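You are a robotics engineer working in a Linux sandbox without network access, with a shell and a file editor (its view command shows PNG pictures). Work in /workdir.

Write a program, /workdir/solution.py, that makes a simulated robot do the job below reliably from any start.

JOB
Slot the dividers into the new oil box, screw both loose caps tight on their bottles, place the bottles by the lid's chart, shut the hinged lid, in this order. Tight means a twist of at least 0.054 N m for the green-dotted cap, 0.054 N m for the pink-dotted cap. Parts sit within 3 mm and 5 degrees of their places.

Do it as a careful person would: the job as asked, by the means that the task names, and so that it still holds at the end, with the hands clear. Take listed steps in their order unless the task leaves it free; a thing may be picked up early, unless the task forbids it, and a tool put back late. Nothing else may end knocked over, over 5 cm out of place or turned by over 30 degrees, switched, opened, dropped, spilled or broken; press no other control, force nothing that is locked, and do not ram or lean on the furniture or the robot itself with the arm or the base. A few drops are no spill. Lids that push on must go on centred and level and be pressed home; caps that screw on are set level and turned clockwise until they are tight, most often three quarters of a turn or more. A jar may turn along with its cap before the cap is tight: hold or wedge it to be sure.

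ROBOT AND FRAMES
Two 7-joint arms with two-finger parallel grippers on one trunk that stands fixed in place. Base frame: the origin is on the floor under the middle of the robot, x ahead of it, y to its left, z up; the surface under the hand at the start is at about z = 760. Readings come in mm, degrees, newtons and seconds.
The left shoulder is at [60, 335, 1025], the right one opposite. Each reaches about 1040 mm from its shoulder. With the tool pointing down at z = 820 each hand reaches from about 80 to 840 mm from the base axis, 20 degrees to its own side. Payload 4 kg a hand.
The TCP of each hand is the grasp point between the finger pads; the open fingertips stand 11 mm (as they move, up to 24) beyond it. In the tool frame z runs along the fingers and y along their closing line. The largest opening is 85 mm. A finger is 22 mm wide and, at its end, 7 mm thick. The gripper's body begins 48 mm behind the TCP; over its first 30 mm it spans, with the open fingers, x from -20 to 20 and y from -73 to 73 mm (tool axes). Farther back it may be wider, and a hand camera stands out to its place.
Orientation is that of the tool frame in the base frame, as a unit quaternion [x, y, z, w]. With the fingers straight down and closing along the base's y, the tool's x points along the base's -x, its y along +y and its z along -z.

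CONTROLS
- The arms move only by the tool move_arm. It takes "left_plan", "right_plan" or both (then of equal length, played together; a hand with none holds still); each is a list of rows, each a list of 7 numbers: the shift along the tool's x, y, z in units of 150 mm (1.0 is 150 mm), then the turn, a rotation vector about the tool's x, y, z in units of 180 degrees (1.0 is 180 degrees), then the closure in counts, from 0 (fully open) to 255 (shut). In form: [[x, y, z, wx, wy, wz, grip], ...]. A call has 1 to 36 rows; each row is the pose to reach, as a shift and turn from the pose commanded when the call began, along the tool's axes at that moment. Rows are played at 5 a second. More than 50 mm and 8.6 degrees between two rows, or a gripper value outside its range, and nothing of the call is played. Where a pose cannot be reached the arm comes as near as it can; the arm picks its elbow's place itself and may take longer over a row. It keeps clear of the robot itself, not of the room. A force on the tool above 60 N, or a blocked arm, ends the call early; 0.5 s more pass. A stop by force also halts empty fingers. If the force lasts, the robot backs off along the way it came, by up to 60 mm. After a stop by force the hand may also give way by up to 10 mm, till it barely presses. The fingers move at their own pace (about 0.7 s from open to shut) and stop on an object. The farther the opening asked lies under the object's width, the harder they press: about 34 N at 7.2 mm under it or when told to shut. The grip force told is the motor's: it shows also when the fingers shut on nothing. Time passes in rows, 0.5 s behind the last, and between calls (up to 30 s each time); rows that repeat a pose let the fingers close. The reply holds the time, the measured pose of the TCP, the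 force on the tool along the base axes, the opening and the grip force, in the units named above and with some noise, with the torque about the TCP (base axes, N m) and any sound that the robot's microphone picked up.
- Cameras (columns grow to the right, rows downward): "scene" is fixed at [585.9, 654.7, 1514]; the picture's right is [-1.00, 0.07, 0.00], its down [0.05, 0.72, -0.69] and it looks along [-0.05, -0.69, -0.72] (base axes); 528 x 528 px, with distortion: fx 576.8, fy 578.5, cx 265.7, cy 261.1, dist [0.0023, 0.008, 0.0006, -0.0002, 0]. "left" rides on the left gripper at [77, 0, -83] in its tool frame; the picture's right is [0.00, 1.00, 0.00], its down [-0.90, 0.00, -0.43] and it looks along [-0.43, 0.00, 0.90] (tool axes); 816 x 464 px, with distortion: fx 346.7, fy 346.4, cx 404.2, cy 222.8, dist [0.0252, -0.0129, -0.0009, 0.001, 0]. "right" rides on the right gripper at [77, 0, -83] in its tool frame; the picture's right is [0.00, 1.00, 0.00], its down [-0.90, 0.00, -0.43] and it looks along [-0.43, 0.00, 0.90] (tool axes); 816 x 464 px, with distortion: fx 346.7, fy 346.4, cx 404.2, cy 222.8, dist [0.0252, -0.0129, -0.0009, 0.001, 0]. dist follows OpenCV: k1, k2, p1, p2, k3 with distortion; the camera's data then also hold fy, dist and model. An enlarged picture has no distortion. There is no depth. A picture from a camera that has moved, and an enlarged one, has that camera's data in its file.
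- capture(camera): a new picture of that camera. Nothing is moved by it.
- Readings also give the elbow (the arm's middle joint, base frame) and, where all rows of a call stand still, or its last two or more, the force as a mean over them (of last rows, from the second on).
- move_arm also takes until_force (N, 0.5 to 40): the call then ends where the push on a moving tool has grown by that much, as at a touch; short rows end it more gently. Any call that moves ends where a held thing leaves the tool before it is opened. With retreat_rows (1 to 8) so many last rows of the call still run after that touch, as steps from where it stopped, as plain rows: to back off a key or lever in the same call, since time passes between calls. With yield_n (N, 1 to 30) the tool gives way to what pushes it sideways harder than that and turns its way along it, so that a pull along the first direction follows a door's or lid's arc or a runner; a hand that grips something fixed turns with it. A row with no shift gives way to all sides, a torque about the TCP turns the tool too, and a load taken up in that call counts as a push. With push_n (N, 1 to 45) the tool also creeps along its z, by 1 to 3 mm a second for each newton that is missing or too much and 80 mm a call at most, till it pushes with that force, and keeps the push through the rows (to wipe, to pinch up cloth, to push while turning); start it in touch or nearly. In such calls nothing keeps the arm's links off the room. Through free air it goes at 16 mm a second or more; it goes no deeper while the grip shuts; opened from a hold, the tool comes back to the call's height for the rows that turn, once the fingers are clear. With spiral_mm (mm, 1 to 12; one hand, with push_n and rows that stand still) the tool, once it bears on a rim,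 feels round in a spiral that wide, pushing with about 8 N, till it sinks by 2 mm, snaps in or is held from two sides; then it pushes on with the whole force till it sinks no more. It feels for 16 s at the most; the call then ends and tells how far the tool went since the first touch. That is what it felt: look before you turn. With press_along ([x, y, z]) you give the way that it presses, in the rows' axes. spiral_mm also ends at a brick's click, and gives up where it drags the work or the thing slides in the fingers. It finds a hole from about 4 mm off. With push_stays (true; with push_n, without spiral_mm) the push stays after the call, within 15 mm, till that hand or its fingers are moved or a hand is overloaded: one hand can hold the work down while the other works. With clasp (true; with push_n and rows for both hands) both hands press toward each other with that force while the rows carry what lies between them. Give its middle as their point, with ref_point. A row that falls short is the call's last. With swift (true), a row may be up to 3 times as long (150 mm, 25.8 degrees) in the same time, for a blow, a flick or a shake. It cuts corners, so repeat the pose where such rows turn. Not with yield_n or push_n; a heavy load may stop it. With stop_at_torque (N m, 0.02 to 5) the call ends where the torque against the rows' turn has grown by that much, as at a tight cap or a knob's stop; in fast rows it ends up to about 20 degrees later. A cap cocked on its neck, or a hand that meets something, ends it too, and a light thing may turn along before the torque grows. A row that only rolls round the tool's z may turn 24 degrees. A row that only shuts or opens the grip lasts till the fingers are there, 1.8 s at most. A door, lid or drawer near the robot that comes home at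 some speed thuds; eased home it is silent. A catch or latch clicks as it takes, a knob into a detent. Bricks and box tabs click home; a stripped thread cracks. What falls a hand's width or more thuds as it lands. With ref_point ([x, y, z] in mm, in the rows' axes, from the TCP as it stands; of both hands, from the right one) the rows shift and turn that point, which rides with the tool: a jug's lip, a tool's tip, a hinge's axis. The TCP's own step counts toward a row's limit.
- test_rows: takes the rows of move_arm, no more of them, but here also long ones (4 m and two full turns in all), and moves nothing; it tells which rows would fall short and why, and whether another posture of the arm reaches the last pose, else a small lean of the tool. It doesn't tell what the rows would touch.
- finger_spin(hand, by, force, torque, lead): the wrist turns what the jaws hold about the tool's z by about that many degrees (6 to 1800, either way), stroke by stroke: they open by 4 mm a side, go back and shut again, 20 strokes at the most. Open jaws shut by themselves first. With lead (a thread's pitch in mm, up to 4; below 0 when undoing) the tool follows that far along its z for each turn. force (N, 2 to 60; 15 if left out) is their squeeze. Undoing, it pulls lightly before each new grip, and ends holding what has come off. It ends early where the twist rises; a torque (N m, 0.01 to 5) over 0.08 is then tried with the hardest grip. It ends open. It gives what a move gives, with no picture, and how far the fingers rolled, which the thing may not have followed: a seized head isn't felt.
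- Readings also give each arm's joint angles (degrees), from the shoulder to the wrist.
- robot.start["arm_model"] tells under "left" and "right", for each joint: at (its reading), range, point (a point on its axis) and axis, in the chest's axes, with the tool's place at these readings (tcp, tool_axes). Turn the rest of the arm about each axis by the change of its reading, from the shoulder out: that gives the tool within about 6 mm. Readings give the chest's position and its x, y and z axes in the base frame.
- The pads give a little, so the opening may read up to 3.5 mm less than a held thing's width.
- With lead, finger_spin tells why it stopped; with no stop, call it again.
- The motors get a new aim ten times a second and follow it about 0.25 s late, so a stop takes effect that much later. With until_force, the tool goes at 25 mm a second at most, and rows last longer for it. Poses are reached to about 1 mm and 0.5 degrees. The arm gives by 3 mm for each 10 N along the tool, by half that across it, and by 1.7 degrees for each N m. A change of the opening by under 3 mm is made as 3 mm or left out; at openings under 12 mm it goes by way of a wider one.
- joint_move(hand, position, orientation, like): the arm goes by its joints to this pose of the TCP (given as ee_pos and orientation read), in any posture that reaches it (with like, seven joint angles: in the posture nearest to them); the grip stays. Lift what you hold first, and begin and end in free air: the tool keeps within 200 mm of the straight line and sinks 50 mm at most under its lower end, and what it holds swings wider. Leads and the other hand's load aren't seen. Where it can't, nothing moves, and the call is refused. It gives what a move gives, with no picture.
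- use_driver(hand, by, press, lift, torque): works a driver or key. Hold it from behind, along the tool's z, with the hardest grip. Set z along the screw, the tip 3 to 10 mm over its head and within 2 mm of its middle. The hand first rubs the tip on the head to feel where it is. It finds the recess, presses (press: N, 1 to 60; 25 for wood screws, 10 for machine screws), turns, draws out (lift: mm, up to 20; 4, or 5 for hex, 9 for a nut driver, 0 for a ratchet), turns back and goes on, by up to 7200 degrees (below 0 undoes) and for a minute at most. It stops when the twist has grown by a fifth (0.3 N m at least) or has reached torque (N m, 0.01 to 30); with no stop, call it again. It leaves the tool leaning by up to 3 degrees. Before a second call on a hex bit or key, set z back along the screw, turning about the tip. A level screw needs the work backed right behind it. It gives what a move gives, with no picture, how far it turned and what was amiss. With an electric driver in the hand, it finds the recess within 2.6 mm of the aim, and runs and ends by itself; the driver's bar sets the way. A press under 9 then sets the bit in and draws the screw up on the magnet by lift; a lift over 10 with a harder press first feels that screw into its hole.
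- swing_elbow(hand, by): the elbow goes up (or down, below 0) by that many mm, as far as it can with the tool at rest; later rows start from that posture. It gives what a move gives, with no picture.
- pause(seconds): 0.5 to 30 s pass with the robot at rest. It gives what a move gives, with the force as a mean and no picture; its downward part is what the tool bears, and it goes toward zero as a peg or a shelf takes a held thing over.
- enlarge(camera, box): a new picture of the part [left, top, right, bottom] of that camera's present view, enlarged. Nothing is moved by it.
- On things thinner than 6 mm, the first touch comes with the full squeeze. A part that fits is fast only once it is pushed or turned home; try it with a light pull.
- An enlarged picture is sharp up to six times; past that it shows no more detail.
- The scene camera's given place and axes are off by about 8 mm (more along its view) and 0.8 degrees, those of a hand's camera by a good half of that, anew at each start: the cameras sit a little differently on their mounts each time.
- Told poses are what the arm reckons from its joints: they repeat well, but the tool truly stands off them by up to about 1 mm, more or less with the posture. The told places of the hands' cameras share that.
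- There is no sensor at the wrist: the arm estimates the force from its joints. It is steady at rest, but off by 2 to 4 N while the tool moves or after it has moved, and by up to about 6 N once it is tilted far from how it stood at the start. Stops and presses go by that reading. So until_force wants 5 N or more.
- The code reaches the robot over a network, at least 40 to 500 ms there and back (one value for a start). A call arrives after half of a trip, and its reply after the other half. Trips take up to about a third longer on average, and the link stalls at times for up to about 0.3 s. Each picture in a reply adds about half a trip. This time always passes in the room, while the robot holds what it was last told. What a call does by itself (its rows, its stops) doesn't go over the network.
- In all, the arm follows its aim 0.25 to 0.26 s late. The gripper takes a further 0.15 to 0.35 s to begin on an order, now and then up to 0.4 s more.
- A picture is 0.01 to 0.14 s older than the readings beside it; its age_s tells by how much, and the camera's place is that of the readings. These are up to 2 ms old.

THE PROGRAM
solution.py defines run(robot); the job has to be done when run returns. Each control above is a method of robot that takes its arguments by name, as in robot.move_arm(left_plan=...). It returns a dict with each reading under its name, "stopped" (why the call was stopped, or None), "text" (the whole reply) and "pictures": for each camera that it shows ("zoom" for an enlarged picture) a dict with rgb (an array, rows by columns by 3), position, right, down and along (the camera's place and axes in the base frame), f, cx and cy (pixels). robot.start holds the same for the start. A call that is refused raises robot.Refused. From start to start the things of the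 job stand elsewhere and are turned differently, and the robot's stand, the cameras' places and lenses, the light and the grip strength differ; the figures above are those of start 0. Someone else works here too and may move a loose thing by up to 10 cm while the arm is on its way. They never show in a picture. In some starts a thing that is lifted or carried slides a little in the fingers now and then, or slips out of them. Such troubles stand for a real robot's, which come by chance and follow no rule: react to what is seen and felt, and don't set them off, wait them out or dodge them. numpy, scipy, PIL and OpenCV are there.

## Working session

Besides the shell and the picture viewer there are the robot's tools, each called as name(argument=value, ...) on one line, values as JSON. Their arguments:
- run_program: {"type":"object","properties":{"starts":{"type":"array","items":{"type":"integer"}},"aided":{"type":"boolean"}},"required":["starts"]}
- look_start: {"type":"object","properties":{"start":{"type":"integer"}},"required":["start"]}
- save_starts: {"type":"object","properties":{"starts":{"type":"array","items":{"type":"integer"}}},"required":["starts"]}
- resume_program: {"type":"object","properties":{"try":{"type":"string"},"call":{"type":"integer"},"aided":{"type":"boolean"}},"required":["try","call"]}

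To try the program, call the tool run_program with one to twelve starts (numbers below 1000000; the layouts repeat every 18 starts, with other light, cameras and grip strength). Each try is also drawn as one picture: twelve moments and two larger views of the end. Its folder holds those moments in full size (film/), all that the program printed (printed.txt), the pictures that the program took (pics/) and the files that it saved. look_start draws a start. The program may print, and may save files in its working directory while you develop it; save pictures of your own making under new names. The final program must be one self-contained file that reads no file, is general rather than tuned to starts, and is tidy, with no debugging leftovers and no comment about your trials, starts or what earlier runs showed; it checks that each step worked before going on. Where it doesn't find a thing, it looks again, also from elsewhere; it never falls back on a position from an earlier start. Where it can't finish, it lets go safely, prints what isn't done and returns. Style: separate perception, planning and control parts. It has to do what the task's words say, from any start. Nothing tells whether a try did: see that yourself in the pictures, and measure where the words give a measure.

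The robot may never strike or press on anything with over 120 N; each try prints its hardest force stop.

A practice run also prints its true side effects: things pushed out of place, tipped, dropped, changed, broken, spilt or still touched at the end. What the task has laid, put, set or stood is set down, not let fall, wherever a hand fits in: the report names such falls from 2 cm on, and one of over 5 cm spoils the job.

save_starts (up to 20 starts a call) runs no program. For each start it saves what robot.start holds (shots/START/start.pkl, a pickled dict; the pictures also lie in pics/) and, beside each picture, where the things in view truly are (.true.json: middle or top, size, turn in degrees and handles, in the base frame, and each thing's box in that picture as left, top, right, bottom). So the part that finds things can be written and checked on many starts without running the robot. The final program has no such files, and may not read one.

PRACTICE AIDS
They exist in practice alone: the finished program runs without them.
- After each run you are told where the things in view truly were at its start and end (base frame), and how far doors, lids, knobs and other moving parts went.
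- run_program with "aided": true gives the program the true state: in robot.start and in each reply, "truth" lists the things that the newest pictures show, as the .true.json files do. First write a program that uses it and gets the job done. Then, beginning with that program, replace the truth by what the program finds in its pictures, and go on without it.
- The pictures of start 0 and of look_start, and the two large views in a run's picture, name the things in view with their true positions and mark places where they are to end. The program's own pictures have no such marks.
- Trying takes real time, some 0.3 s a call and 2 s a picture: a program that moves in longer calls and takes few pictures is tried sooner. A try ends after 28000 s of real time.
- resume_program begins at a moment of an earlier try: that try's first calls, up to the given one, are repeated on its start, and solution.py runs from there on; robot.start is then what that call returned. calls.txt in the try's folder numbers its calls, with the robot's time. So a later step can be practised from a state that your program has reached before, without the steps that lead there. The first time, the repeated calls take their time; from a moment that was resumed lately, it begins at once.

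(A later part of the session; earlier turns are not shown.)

```bash
cd /workdir; wc -l src/*; cat src/00_head*; cat src/20_perception.py
```

```text
  241 src/00_head.py
  555 src/20_perception.py
  383 src/30_planning.py
  196 src/40_control.py
  459 src/50_job.py
 1834 total
"""Fill the oil box: slot the dividers, cap two bottles, place all nine by the chart, shut the lid.

The file has five parts: the shapes of the things, perception, planning, control and the job.
Lengths are in mm, angles in degrees, all in the robot's base frame unless said otherwise.
"""
from contextlib import suppress
from dataclasses import dataclass, field, replace
from itertools import product

import cv2
import numpy as np
from scipy.ndimage import gaussian_filter1d, maximum_filter
from scipy.optimize import least_squares, linear_sum_assignment
from scipy.spatial.transform import Rotation


# ======================================================================================
# Geometry and the shapes of the things
# ======================================================================================

UP = np.array([0.0, 0.0, 1.0])

TABLE_Z = 760.0
MAT_Z = TABLE_Z + 9.0
FLOOR_Z = MAT_Z + 5.0                   # the floor inside the box
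RIM_Z = MAT_Z + 44.3
BOX_HALF = np.array([66.0, 61.5])       # front to back, side to side
WALL = 8.0
CELL_PITCH = np.array([39.6, 36.6])
HINGE_X = 66.5
LID_LENGTH, LID_DEPTH, LID_OPEN = 132.0, 46.0, 108.0
CHART_DEPTH, CHART_ROWS, CHART_PITCH, CHART_DOT = 41.0, (37.5, 68.0, 98.5), 33.0, 10.5

LONG, SHORT = 122.0, 113.0              # long dividers have their notches up and go in first
DIVIDER_HEIGHT, DIVIDER_THICKNESS, HOLDER_LENGTH = 32.0, 3.0, 80.0

BODY_RADIUS, NECK_RADIUS, DROPPER_RADIUS, CAP_RADIUS, DOT_RADIUS = 12.5, 7.0, 6.4, 10.5, 8.3
HEIGHT = {"bottle": 60.0, "open": 55.0, "cap": 17.0}
CAP_REST = 46.0                         # height of a cap's rim on the neck before it is turned

PAD_HALF, TIP = 11.0, 24.0              # half a pad's width; how far it reaches beyond the TCP
CAMERA_AT = np.array([77.0, 0.0, -83.0])
CAMERA_ALONG = np.array([-0.43, 0.0, 0.903])


class Setback(Exception):
    """An action went wrong in a way that a fresh look and another try may mend."""


class Unfinished(Exception):
    """A step of the job cannot be completed."""


def wrap(angle):
    return (angle + 180.0) % 360.0 - 180.0


def heading(angle):
    return np.array([np.cos(np.radians(angle)), np.sin(np.radians(angle)), 0.0])


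def azimuth(vector):
    return float(np.degrees(np.arctan2(vector[1], vector[0])))


def norm(vector):
    return np.linalg.norm(vector, axis=-1)


def unit(vector):
    return vector / norm(vector)[..., None]


def lattice(low, high, step):
    ticks = [np.linspace(a, b, int(np.ceil(abs(b - a) / step)) + 1) for a, b in zip(low, high)]
    return np.array(list(product(*ticks)))


def rotation(vector):
    return Rotation.from_rotvec(vector, degrees=True).as_matrix()


def rotation_vector(matrix):
    return Rotation.from_matrix(matrix).as_rotvec(degrees=True)


def pose(point, side, lean=0.0, tilt=0.0):
    """A hand pose: the TCP, the compass angle of the camera's side of the hand, the lean of the
    fingertips toward that side, and their tilt along the closing line."""
    return np.array([*point, side, lean, tilt], float)


def axes(hand_pose):
    """The tool's axes, as columns, in that pose."""
    side, lean, tilt = hand_pose[3:]
    return Rotation.from_euler("ZYX", [side, -lean, tilt + 180.0], degrees=True).as_matrix()


def shifted(hand_pose, shift):
    return hand_pose + np.r_[shift, 0.0, 0.0, 0.0]


def raised(hand_pose, height):
    return shifted(hand_pose, height * UP)


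def in_tool(hand_pose, points):
    return (points - hand_pose[:3]) @ axes(hand_pose)


def fingertip(opening):
    """How far beyond the TCP the pads reach at that opening."""
    return float(np.interp(opening, [25.0, 45.0, 65.0, 85.0], [TIP, 21.7, 17.5, 11.0]))


def finger_shape(opening):
    """Points that outline one finger and its links, in the tool frame."""
    tip, jaw, knuckle = fingertip(opening), opening / 2, 66.0 + 11.0 * opening / 85.0
    strips = [((jaw, tip), (jaw, tip - 37.0), PAD_HALF), ((jaw + 7.0, tip), (jaw + 7.0, tip - 37.0), PAD_HALF),
              ((jaw + 13.5, tip - 6.0), (jaw + 13.5, tip - 32.0), 7.0),
              ((jaw + 13.5, tip - 32.0), (jaw + 32.0, tip - 45.0), 16.0),
              ((jaw + 32.0, tip - 45.0), (knuckle, -52.0), 23.0)]
    return np.array([[x, *(np.array(a) + u * (np.array(b) - a))] for a, b, half in strips
                     for x in np.linspace(-half, half, 5) for u in np.linspace(0.0, 1.0, 7)])


def hand_shape(opening):
    """Points that outline the hand in the tool frame."""
    finger = finger_shape(opening)
    knuckle = finger[-1, 1]
    blocks = [((-24, -knuckle, -100), (24, knuckle, -50)),              # linkage
              ((62, -26, -128), (106, 26, -85)),                        # camera
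              ((-60, -26, -126), (-20, 26, -76)),                       # block across from it
              ((-48, -64, -190), (82, 64, -138)),                       # vision module
              ((-48, -48, -330), (48, 48, -100))]                       # wrist
    return np.vstack([finger, finger * [1, -1, 1]] + [lattice(*block, 24.0) for block in blocks])


@dataclass(eq=False)
class Box:
    centre: np.ndarray                  # x, y
    yaw: float

    @property
    def axes(self):
        return rotation(self.yaw * UP)

    def place(self, points):
        return np.r_[self.centre, 0.0] + points @ self.axes.T

    def point(self, x, y, z):
        return self.place(np.array([x, y, z]))

    def local(self, point):
        return (point - np.r_[self.centre, 0.0]) @ self.axes

    def holds(self, point):
        return bool(np.all(np.abs(self.local(point)[:2]) < BOX_HALF))

    def behind(self, point):
        """Whether the point lies under the open lid."""
        x, y, _ = self.local(point)
        return bool(0.0 < x - BOX_HALF[0] + WALL < 100.0 and abs(y) < BOX_HALF[1])

    def cell(self, number):
        """The middle of a cell's floor; they are numbered row by row from the front right."""
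        return self.point(*(CELL_PITCH * [number // 3 - 1, number % 3 - 1]), FLOOR_Z)

    def lid_axes(self, angle):
        """From the hinge to the lid's front edge, across, and out through its top."""
        return self.axes @ rotation([0.0, angle, 0.0]) * [-1.0, 1.0, 1.0]

    def lid_point(self, angle, along, across, out):
        return self.point(HINGE_X, 0.0, RIM_Z) + self.lid_axes(angle) @ [along, across, out]

    def slots(self):
        """The four dividers as they are to stand, in their order; each points to the front or right."""
        x, y = CELL_PITCH / 2
        z = FLOOR_Z + DIVIDER_HEIGHT
        return ([Divider(self.point(0.0, s * y, z), self.yaw + 180.0, LONG) for s in (1, -1)]
                + [Divider(self.point(s * x, 0.0, z), self.yaw - 90.0, SHORT) for s in (1, -1)])


@dataclass(eq=False)
class Mat:
    centre: np.ndarray
    half: np.ndarray
    yaw: float

    def margin(self, points):
        """How far inside the mat's outline the points lie."""
        local = (points - np.r_[self.centre, 0.0]) @ rotation(self.yaw * UP)
        return np.min(self.half - np.abs(local[..., :2]), axis=-1)


@dataclass(eq=False)
class Divider:
    top: np.ndarray                     # the middle of its upper edge
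    yaw: float
    length: float


@dataclass(eq=False)
class Item:
    kind: str                           # a key of HEIGHT: capped bottle, open bottle or loose cap
    base: np.ndarray
    axis: np.ndarray                    # from its base to its top
    colour: np.ndarray = None
    number: int = None                  # of its dot on the chart, and so of its cell

    @property
    def top(self):
        return self.base + HEIGHT[self.kind] * self.axis

    @property
    def middle(self):
        return (self.base + self.top) / 2

    @property
    def radius(self):
        return CAP_RADIUS if self.kind == "cap" else BODY_RADIUS

    @property
    def upright(self):
        return self.axis[2] > 0.9

    @property
    def lying(self):
        return abs(self.axis[2]) < 0.5


@dataclass(eq=False)
class World:
    box: Box = None
    mat: Mat = None
    lid: float = LID_OPEN
    seated: int = 0                     # how many of the box's slots are filled
    dividers: list = field(default_factory=list)
    holders: list = field(default_factory=list)
    items: list = field(default_factory=list)


# ======================================================================================
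# Perception
# ======================================================================================

class Camera:
    """A hand's camera: how it really sits on its mount, and how the grey mat looks to it."""

    def __init__(self):
        self.mount = np.zeros(6)        # shift and turn off its told pose, in the tool's axes
        self.grey = np.full(3, 110.0)


class View:
    """One picture. Its colours count in units of the mat's; where the fingers show it has none."""

    def __init__(self, camera, picture, hand_pose, opening):
        self.camera, self.picture, self.tcp, self.tool = camera, picture, hand_pose[:3], axes(hand_pose)
        self.rgb = picture["rgb"].astype(np.float32)
        finger = finger_shape(opening)
        for part, mirror in product((finger[:70], finger[70:105], finger[105:]), (1.0, -1.0)):
            pixels = self.project(self.tcp + part * [1.0, mirror, 1.0] @ self.tool.T)
            cv2.fillConvexPoly(self.rgb, cv2.convexHull(np.clip(pixels, -3e3, 3e3).astype(np.int32)), (np.nan,) * 3)

    @property
    def position(self):
        return self.tcp + self.tool @ (CAMERA_AT + self.camera.mount[:3])

    @property
    def turn(self):
        return rotation(self.tool @ self.camera.mount[3:])

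    def project(self, points):
        picture = self.picture
        local = (points - self.position) @ (self.turn @ np.c_[picture["right"], picture["down"], picture["along"]])
        x, y = np.clip(np.moveaxis(local[..., :2] / np.maximum(local[..., 2:], 1.0), -1, 0), -1.6, 1.6)
        if "dist" in picture:
            k1, k2, p1, p2, k3 = picture["dist"]
            r2 = np.minimum(x * x + y * y, 2.5)
            swell = 1.0 + r2 * (k1 + r2 * (k2 + r2 * k3)) + 2 * (p1 * y + p2 * x)
            x, y = x * swell + p2 * r2, y * swell + p1 * r2
        return np.stack([picture["cx"] + picture["f"] * x, picture["cy"] + picture.get("fy", picture["f"]) * y], -1)

    def colours(self, points):
        """The colours seen at a list or a table of points; NaN where they are out of sight."""
        pixels = self.project(points).astype(np.float32)
        seen = cv2.remap(self.rgb, pixels.reshape(-1, *pixels.shape[-2:]), None, cv2.INTER_LINEAR,
                         borderMode=cv2.BORDER_CONSTANT, borderValue=(np.nan,) * 3)
        return seen.reshape(points.shape) / self.camera.grey.astype(np.float32)


def zoom_box(sample, hand_pose, target, half):
    """The part of a hand camera's picture, like the sample, that shows the target."""
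    size, ray = np.array(sample["rgb"].shape[1::-1]), in_tool(hand_pose, target) - CAMERA_AT
    right, down = np.array([0.0, 1.0, 0.0]), np.cross(CAMERA_ALONG, [0.0, 1.0, 0.0])
    scale = sample["f"] / (ray @ CAMERA_ALONG)
    reach = size * np.clip(scale * half / size[0], 1.0 / 12.0, 0.5)
    middle = np.clip([sample["cx"] + scale * ray @ right, sample["cy"] + scale * ray @ down], reach, size - reach)
    return [int(edge) for edge in np.r_[middle - reach, middle + reach]]


class Mosaic:
    """Several pictures from one place, the sharpest first."""

    def __init__(self, views):
        self.views, self.position = views, views[0].position

    def colours(self, points):
        seen = self.views[0].colours(points)
        for view in self.views[1:]:
            if np.isnan(seen).any():
                seen = np.where(np.isnan(seen), view.colours(points), seen)
        return seen


class Sheet:
    """A level grid of points, to which pictures are rectified."""

    def __init__(self, low, high, step):
        self.step = step
        self.xy = np.stack(np.meshgrid(*(np.arange(a, b, step) for a, b in zip(low, high)), indexing="ij"), -1)

    def at(self, height):
        return np.dstack([self.xy, np.full(self.xy.shape[:2], height)])

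    def offsets(self, reach):
        """The points of a filter's window, from its middle."""
        ticks = self.step * np.arange(-(reach // self.step), reach // self.step + 1)
        return np.stack(np.meshgrid(ticks, ticks, indexing="ij"), -1)

    def ring(self, inner, outer):
        radius = norm(self.offsets(outer))
        return ((inner <= radius) & (radius <= outer)).astype(np.uint8)

    def patches(self, mask):
        """The rectangle round each patch of the mask: middle, length, width and direction."""
        for outline in cv2.findContours(mask.astype(np.uint8), cv2.RETR_EXTERNAL, cv2.CHAIN_APPROX_SIMPLE)[0]:
            middle, sides, angle = cv2.minAreaRect(self.xy[outline[:, 0, 1], outline[:, 0, 0]].astype(np.float32))
            yield np.array(middle), max(sides), min(sides), angle + 90.0 * (sides[1] > sides[0])


def mean_over(image, window):
    """The mean in a window round each point, of the part that is in sight."""
    seen = np.isfinite(image)
    total, share = (cv2.filter2D(layer.astype(np.float32), -1, (window / window.sum()).astype(np.float32),
                                 borderType=cv2.BORDER_CONSTANT) for layer in (np.where(seen, image, 0.0), seen))
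    return np.where(share > 0.6, total / np.maximum(share, 0.6), np.nan)


def ramp(value, low, high):
    return np.clip((value - low) / (high - low), 0.0, 1.0)


def warmth(colours):
    return colours[..., 0] - colours[..., 2]


def whiteness(colours):
    return np.minimum(np.minimum(colours[..., 0], colours[..., 1]), colours[..., 2])


def greyness(colours):
    """Zero on white, grey and black, and the lower the stronger a colour is."""
    return whiteness(colours) + whiteness(-colours)


def saturation(colours):
    return greyness(colours) / (whiteness(-colours) - 0.05)


def paleness(colours):
    """Like whiteness, but lower on light colours."""
    return np.maximum(whiteness(colours) + 0.5 * greyness(colours), 0.0)


def amber(colours):
    """Near 1 on the dark brown glass of the bottles."""
    red, green, _ = np.moveaxis(colours + 0.03, -1, 0)
    return ramp(red / green, 1.15, 1.4) * ramp(-red, -1.2, -0.85)


def tint(colour):
    """A colour as a point that moves little when the light gets brighter or dimmer."""
    level = colour.mean() + 0.15
    return np.r_[colour / level, 0.35 * np.log(level)]


def woodiness(colours):
    """Near 1 on pale wood; near 0 on the mat, on white things and on strong colours."""
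    red, green, blue = np.moveaxis(colours + 0.03, -1, 0)
    return ramp(red / blue, 1.15, 1.35) * ramp(blue / red, 0.25, 0.35) * ramp(green / red, 0.62, 0.72)


DOT_FEATURES = (lambda colours: -whiteness(colours), lambda colours: -greyness(colours))


# ---- fitting shapes to edges -----------------------------------------------------------
< truncated lines 406-534 >
...all, normals = trace(view, edges, whiteness if inner else warmth, reach)
            good = fall > (0.08 if inner else 0.25)
            sightings.append((view, rim.only(good), normals[good] @ view.turn))

        def misses(trial):
            camera.mount = np.r_[trial, numbers[len(trial):]][3:]
            there = Box(trial[:2], trial[2])
            return np.concatenate([np.sum((there.place(rim.points) - view.position) * (normals @ view.turn.T), axis=1)
                                   for view, rim, normals in sightings])

        numbers[:len(slack)] = settle(misses, numbers[:len(slack)], slack, reach / 3.0)
        box = Box(numbers[:2].copy(), numbers[2])
    close = np.abs(misses(numbers)) < 0.8
    support = np.abs(np.vstack([rim.outward for _, rim, _ in sightings])[close, :2]).sum(axis=0)
    return box if np.all(support > 15 * len(views)) else None


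def locate_box(view, guess):
    """The box where it was, or else wherever it now stands in the picture; or None."""
    box = fit_box([view], guess)
    if box is None:
        guess = spot_box(view)
        box = guess and fit_box([view], guess)
    return box


def find_mat(views, box):
    """The grey mat that the box stands on, or None."""
    sheet = Sheet(box.centre - 450.0, box.centre + 450.0, 2.0)
    seen = np.array([view.colours(sheet.at(MAT_Z)) for view in views])
    grey = np.any((saturation(seen) < 0.17) & (np.abs(whiteness(seen) - 0.9) < 0.4), axis=0)
    grey &= ~np.any((warmth(seen) > 0.9) & (woodiness(seen) < 0.2) & (saturation(seen) > 0.7), axis=0)
    grey = cv2.morphologyEx(grey.astype(np.uint8), cv2.MORPH_OPEN, sheet.ring(0.0, 10.0))
    for middle, length, width, yaw in sorted(sheet.patches(grey), key=lambda patch: -patch[1] * patch[2]):
        mat = Mat(middle, np.array([length, width]) / 2 - 0.5, yaw)
        if mat.margin(box.point(0.0, 0.0, MAT_Z)) > BOX_HALF.min():
            return mat
    return None


def read_chart(view, box):
    """The colours of the chart's nine dots, by row and column of the box, or None."""
    turns = np.linspace(0.0, 2 * np.pi, 12, endpoint=False)
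    places = list(product(CHART_ROWS, CHART_PITCH * np.array([-1.0, 0.0, 1.0])))

    def dots(angle, radius):
        return [round_edge(box.lid_point(angle, *place, CHART_DEPTH), *box.lid_axes(angle).T[:2], radius, turns)
                for place in places]

    angle, shift, contrast = best_match(
        [view], LID_OPEN + np.arange(-8.0, 8.5), lambda a, _: sum(dots(a, CHART_DOT)[1:], dots(a, CHART_DOT)[0]),
        DOT_FEATURES, 4.0, 1.0)
    colours = np.array([np.median(view.colours(dot.points + shift), axis=0) for dot in dots(angle, 0.55 * CHART_DOT)])
    return colours if contrast > 0.2 and np.isfinite(colours).all() else None


# ---- the dividers ----------------------------------------------------------------------

def divider_outline(divider, eye):
    """The edges of a standing divider against the mat; its holder hides the middle part."""
    frame, half = rotation(divider.yaw * UP), np.array([divider.length, DIVIDER_THICKNESS, DIVIDER_HEIGHT]) / 2
    middle, edges = divider.top - half[2] * UP, []
    local = (eye - middle) @ frame
    for axis, *signs in product(range(3), (-1.0, 1.0), (-1.0, 1.0)):
        corner, along = np.insert(signs, axis, 0.0), np.eye(3)[axis] * (half[axis] - 0.8)
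        if np.sum(corner * local > half) == 1:
            edges.append(straight_edge(*(middle + frame @ (corner * half + s * along) for s in (-1.0, 1.0)),
                                       frame @ corner, (3.0, 0.3, 2.0)[axis]))
    edges = sum(edges[1:], edges[0])
    return edges.only(np.abs((edges.points - middle) @ frame[:, 0]) > HOLDER_LENGTH / 2 + 5.0)


def fit_divider(views, guesses, reach):
    """The standing divider that fits the pictures best near one of the guesses, or None."""
    for spread, step in ((np.arange(-4.0, 4.1, 2.0), 1.0), (np.arange(-1.5, 1.6, 0.5), 0.3)):
        divider, shift, contrast = best_match(
            views, [replace(guess, yaw=guess.yaw + turn) for guess in guesses for turn in spread],
            divider_outline, [woodiness], reach, step)
        guesses, reach = [replace(divider, top=divider.top + shift)], 1.5
    return guesses[0] if contrast > 0.3 else None


def find_dividers(views, world):
    """The dividers that stand on the mat, and all the places where a holder may be."""
    box, dividers, holders = world.box, [], []
    sheet = Sheet(world.mat.centre - world.mat.half.max(), world.mat.centre + world.mat.half.max(), 1.0)
    points = sheet.at(MAT_Z + 12.0)
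    wood = np.array([woodiness(view.colours(points)) for view in views])
    wood = ((np.nanmin(np.nan_to_num(wood, nan=1.0), axis=0) > 0.5) & np.isfinite(wood).any(axis=0)
            & (world.mat.margin(points) > 4.0) & (np.abs(box.local(points)[..., 1]) > BOX_HALF[1] + 30.0))
    for middle, length, width, yaw in sheet.patches(cv2.morphologyEx(wood.astype(np.uint8), cv2.MORPH_CLOSE, sheet.ring(0.0, 3.0))):
        if length > 0.75 * HOLDER_LENGTH:
            top = np.r_[middle, MAT_Z + DIVIDER_HEIGHT]
            divider = fit_divider(views, [Divider(top, yaw, size) for size in (LONG, SHORT)], 9.0)
            holders.append(Divider(top, yaw, HOLDER_LENGTH))
            dividers += [divider] * (divider is not None)
    return dividers, holders


def end_offset(view, top, along, length):
    """How much farther along than thought a held divider is, told by its end over the mat; or None."""
    end = top + length / 2 * along
    corner = end - (DIVIDER_HEIGHT - 3.0 if (view.position - end) @ along > 0 else 3.0) * UP
    across = np.cross(UP, along)
    _, fall, normals = trace(view, straight_edge(corner - 0.6 * across, corner + 0.6 * across, along, 0.3), woodiness, 6.0)
    if np.median(fall) < 0.4:
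        return None
    return float(np.median(normals @ (view.position - corner) / (normals @ along)))


# ---- bottles and caps ------------------------------------------------------------------

def ground_at(world, point):
    if world.box.holds(point):
        return FLOOR_Z
    return MAT_Z if world.mat.margin(point) > -6.0 else TABLE_Z


def item_scores(colours, sheet, kind):
    """For each point of a rectified picture, how well it passes for the top of such an item.

    A cap shows a white ring round a dot, an open bottle a white disc in dark glass, and a
    lying cap or bottle a white patch with nothing white around it.
    """
    def least(image, inner, outer):
        return cv2.erode(cv2.dilate(np.nan_to_num(image, nan=-9.0), np.ones((3, 3), np.uint8)), sheet.ring(inner, outer))

    if kind == "lying":
        return least(paleness(colours), 0.0, 6.5) - np.fmax(mean_over(paleness(colours), sheet.ring(16.0, 18.0)), 0.8)
    if kind == "open":
        return least(paleness(colours), 0.0, 5.5) + np.minimum(least(-paleness(colours), 9.0, 10.0), -0.6)
    scores = [least(image, 8.6, 9.6) - mean_over(image, sheet.ring(0.0, 7.0)) for image in (whiteness(colours), greyness(colours))]
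    return np.nan_to_num(np.minimum(np.maximum(*scores), least(whiteness(colours), 8.6, 9.6) - 0.5))


def sightings_of_items(view, world):
    """Where one view seems to show an item: its score, its kind and the point of the ground under it."""
    box, found = world.box, []
    sheet = Sheet(box.centre + [-260.0, -180.0], box.centre + [200.0, 470.0], 1.0)
    for kind, height, least in (*((*pair, 0.12) for pair in HEIGHT.items()), ("lying", 20.0, 0.4)):
        points = sheet.at(MAT_Z - 3.0 + height)
        scores = item_scores(view.colours(points), sheet, kind)
        smooth = cv2.GaussianBlur(np.maximum(scores, 0.0), (0, 0), 1.5) * (scores > least)
        for index in zip(*np.nonzero((smooth > 0.0) & (smooth == maximum_filter(smooth, 15)))):
            ray = points[index] - view.position
            for ground in (TABLE_Z, MAT_Z, FLOOR_Z)[:2 + (kind == "bottle")]:
                point = view.position + ray * (ground + height - view.position[2]) / ray[2] - height * UP
                if ground_at(world, point) == ground and world.mat.margin(point) > -190.0 and not box.behind(point):
                    found.append((scores[index], kind, point))
    return found


def top_outline(item, _):
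    """The edge of the dot on a cap, or of the dropper in an open bottle."""
    return round_edge(item.middle + HEIGHT[item.kind] / 2 * UP, *np.eye(3)[:2],
                      DROPPER_RADIUS if item.kind == "open" else DOT_RADIUS, np.linspace(0.0, 2 * np.pi, 32, endpoint=False))


def lying_outline(item, eye):
    """The edges of the white side of a lying item's cap."""
    ends = item.top - HEIGHT["cap"] * item.axis, item.top
    side = unit(np.cross(item.axis, eye - item.top))
    arcs = [round_edge(end, np.cross(side, item.axis), side, CAP_RADIUS, np.linspace(-0.8, 0.8, 8)) for end in ends]
    edges = [replace(arc, outward=np.tile(s * item.axis, (8, 1))) for arc, s in zip(arcs, (-1.0, 1.0))]
    edges += [straight_edge(ends[0] + s * CAP_RADIUS * side + 1.5 * item.axis, ends[1] + s * CAP_RADIUS * side - 1.5 * item.axis,
                            s * side, 1.5) for s in (-1.0, 1.0)]
    return sum(edges[1:], edges[0])


def lying_item(kind, cap_middle, yaw):
    return Item(kind, cap_middle - (HEIGHT[kind] - HEIGHT["cap"] / 2) * heading(yaw), heading(yaw))


def fit_item(views, item, reach, swing=9.0):
    """The item fitted to the pictures near where it was, or None."""
    features = [paleness] if item.lying or item.kind == "open" else DOT_FEATURES
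    for step in (1.0, 0.25):
        shapes = [item]
        if item.lying:
            middle = item.top - HEIGHT["cap"] / 2 * item.axis
            shapes = [lying_item(item.kind, middle, azimuth(item.axis) + turn) for turn in np.arange(-swing, swing + 0.1, 6.0 * step)]
        shape, shift, contrast = best_match(views, shapes, lying_outline if item.lying else top_outline, features, reach, step)
        item, reach, swing = replace(item, base=shape.base + shift, axis=shape.axis), 1.0, 4.5
    return item if contrast > 0.15 else None


def disc_colour(view, middle, axis):
    first, second = np.linalg.svd(axis[None])[2][1:]
    rings = [round_edge(middle, first, second, radius, np.arange(8) * np.pi / 4).points for radius in (2.5, 5.0)]
    return np.median(view.colours(np.vstack(rings)), axis=0)


def label_colour(views, bottle):
    """The colour of the label, from the view that shows the most of it."""
    for view in sorted(views, key=lambda view: abs(unit(view.position - bottle.base) @ bottle.axis)):
        side = unit(np.cross(bottle.axis, view.position - bottle.base))
        arc = round_edge(bottle.base, np.cross(side, bottle.axis), side, BODY_RADIUS, np.linspace(-0.8, 0.8, 7)).points
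        colour = np.median(view.colours(np.vstack([arc + h * bottle.axis for h in range(12, 27, 3)])), axis=0)
        if np.isfinite(colour).all():
            return colour
    return None


def read_standing(views, kind, base):
    """The upright item, or overturned cap, on which at least two of the views agree; or None."""
    fits = [(view, fit_item([view], Item(kind, base, UP), 4.0)) for view in views]
    fits = [(view, fit.base, disc_colour(view, fit.top, UP)) for view, fit in fits if fit is not None]
    fits = [fit for fit in fits if norm(tint(fit[2]) - tint(np.median([other[2] for other in fits], axis=0))) < 0.2]
    if len(fits) < 2:
        return None
    views, bases, colours = zip(*fits)
    item = Item(kind, np.mean(bases, axis=0), UP, np.median(colours, axis=0))
    if kind == "open":
        return replace(item, colour=label_colour(views, item))
    return Item(kind, item.top, -UP) if kind == "cap" and saturation(item.colour) < 0.2 else item


def glass_around(views, point, distances):
    """For every five degrees round the point, how clearly a strip of glass shows at one of these distances."""
    spots = np.array([[point + out * heading(turn) + aside * heading(turn + 90.0) for aside in (-18.0, -6.0, -2.0, 2.0, 6.0, 18.0)]
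                      for turn in np.arange(0.0, 360.0, 5.0) for out in distances])
    glass = np.nan_to_num([amber(view.colours(spots)) for view in views]).reshape(len(views), 72, len(distances), -1)
    return (glass[..., 1:-1].mean(axis=3) - glass[..., [0, -1]].mean(axis=3)).max(axis=2).mean(axis=0)


def read_lying(views, point):
    """The lying item whose cap is over that point of the ground, or None."""
    shoulder, foot = (glass_around(views, point + 22.0 * UP, np.arange(*span, 1.5)) for span in ((12.0, 19.0), (45.0, 56.0)))
    glass = gaussian_filter1d(np.minimum(shoulder, foot), 1.0, mode="wrap")
    if glass.max() > 0.42:
        bottle = fit_item(views, lying_item("bottle", point + BODY_RADIUS * UP, 5.0 * glass.argmax() + 180.0), 4.0, 24.0)
        return bottle and replace(bottle, colour=label_colour(views, bottle))
    cap = fit_item(views, lying_item("cap", point + CAP_RADIUS * UP, 0.0), 4.0, 90.0)
    if cap is None:
        return None
    slant, sign, view = max(((s * unit(view.position - cap.middle) @ cap.axis, s, view) for view in views for s in (1.0, -1.0)),
                            key=lambda option: option[0])
    if slant < 0.2:
        return None
    dotted = saturation(disc_colour(view, cap.middle + sign * HEIGHT["cap"] / 2 * cap.axis, cap.axis)) > 0.28
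    return lying_item("cap", cap.middle, azimuth(cap.axis * sign) + 180.0 * (not dotted))


def find_items(views, sightings):
    """The bottles and caps among the sightings, a list for each view, that bear a closer look."""
    items, tried = [], []
    for _, kind, point in sorted(sum(sightings, []), key=lambda sighting: (sighting[1] == "lying", -sighting[0])):
        if (any(norm((item.top - point)[:2]) < 19.0 for item in items)
                or any(k == kind and norm(p - point) < 4.0 for k, p in tried)):
            continue
        tried.append((kind, point))
        if kind == "lying":
            showing = {view: p for view, seen in zip(views, sightings) for _, k, p in seen if k == kind and norm(p - point) < 9.0}
            item = read_lying(list(showing), np.mean(list(showing.values()), axis=0)) if len(showing) > 1 else None
        else:
            item = read_standing(views, kind, point)
        items += [item] * (item is not None)
    return items


def name_items(items, chart):
    """Gives each item whose colour shows the number of its dot on the chart."""
    def match(things, numbers):
        things = [thing for thing in things if thing.colour is not None]
        costs = np.array([[norm(tint(thing.colour) - tint(chart[number])) for number in numbers] for thing in things])
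        for k, choice in zip(*linear_sum_assignment(costs.reshape(len(things), len(numbers)))):
            things[k].number = numbers[choice]

    match([item for item in items if item.kind != "cap"], range(len(chart)))
    match([item for item in items if item.kind == "cap"], [item.number for item in items if item.kind == "open"])
```

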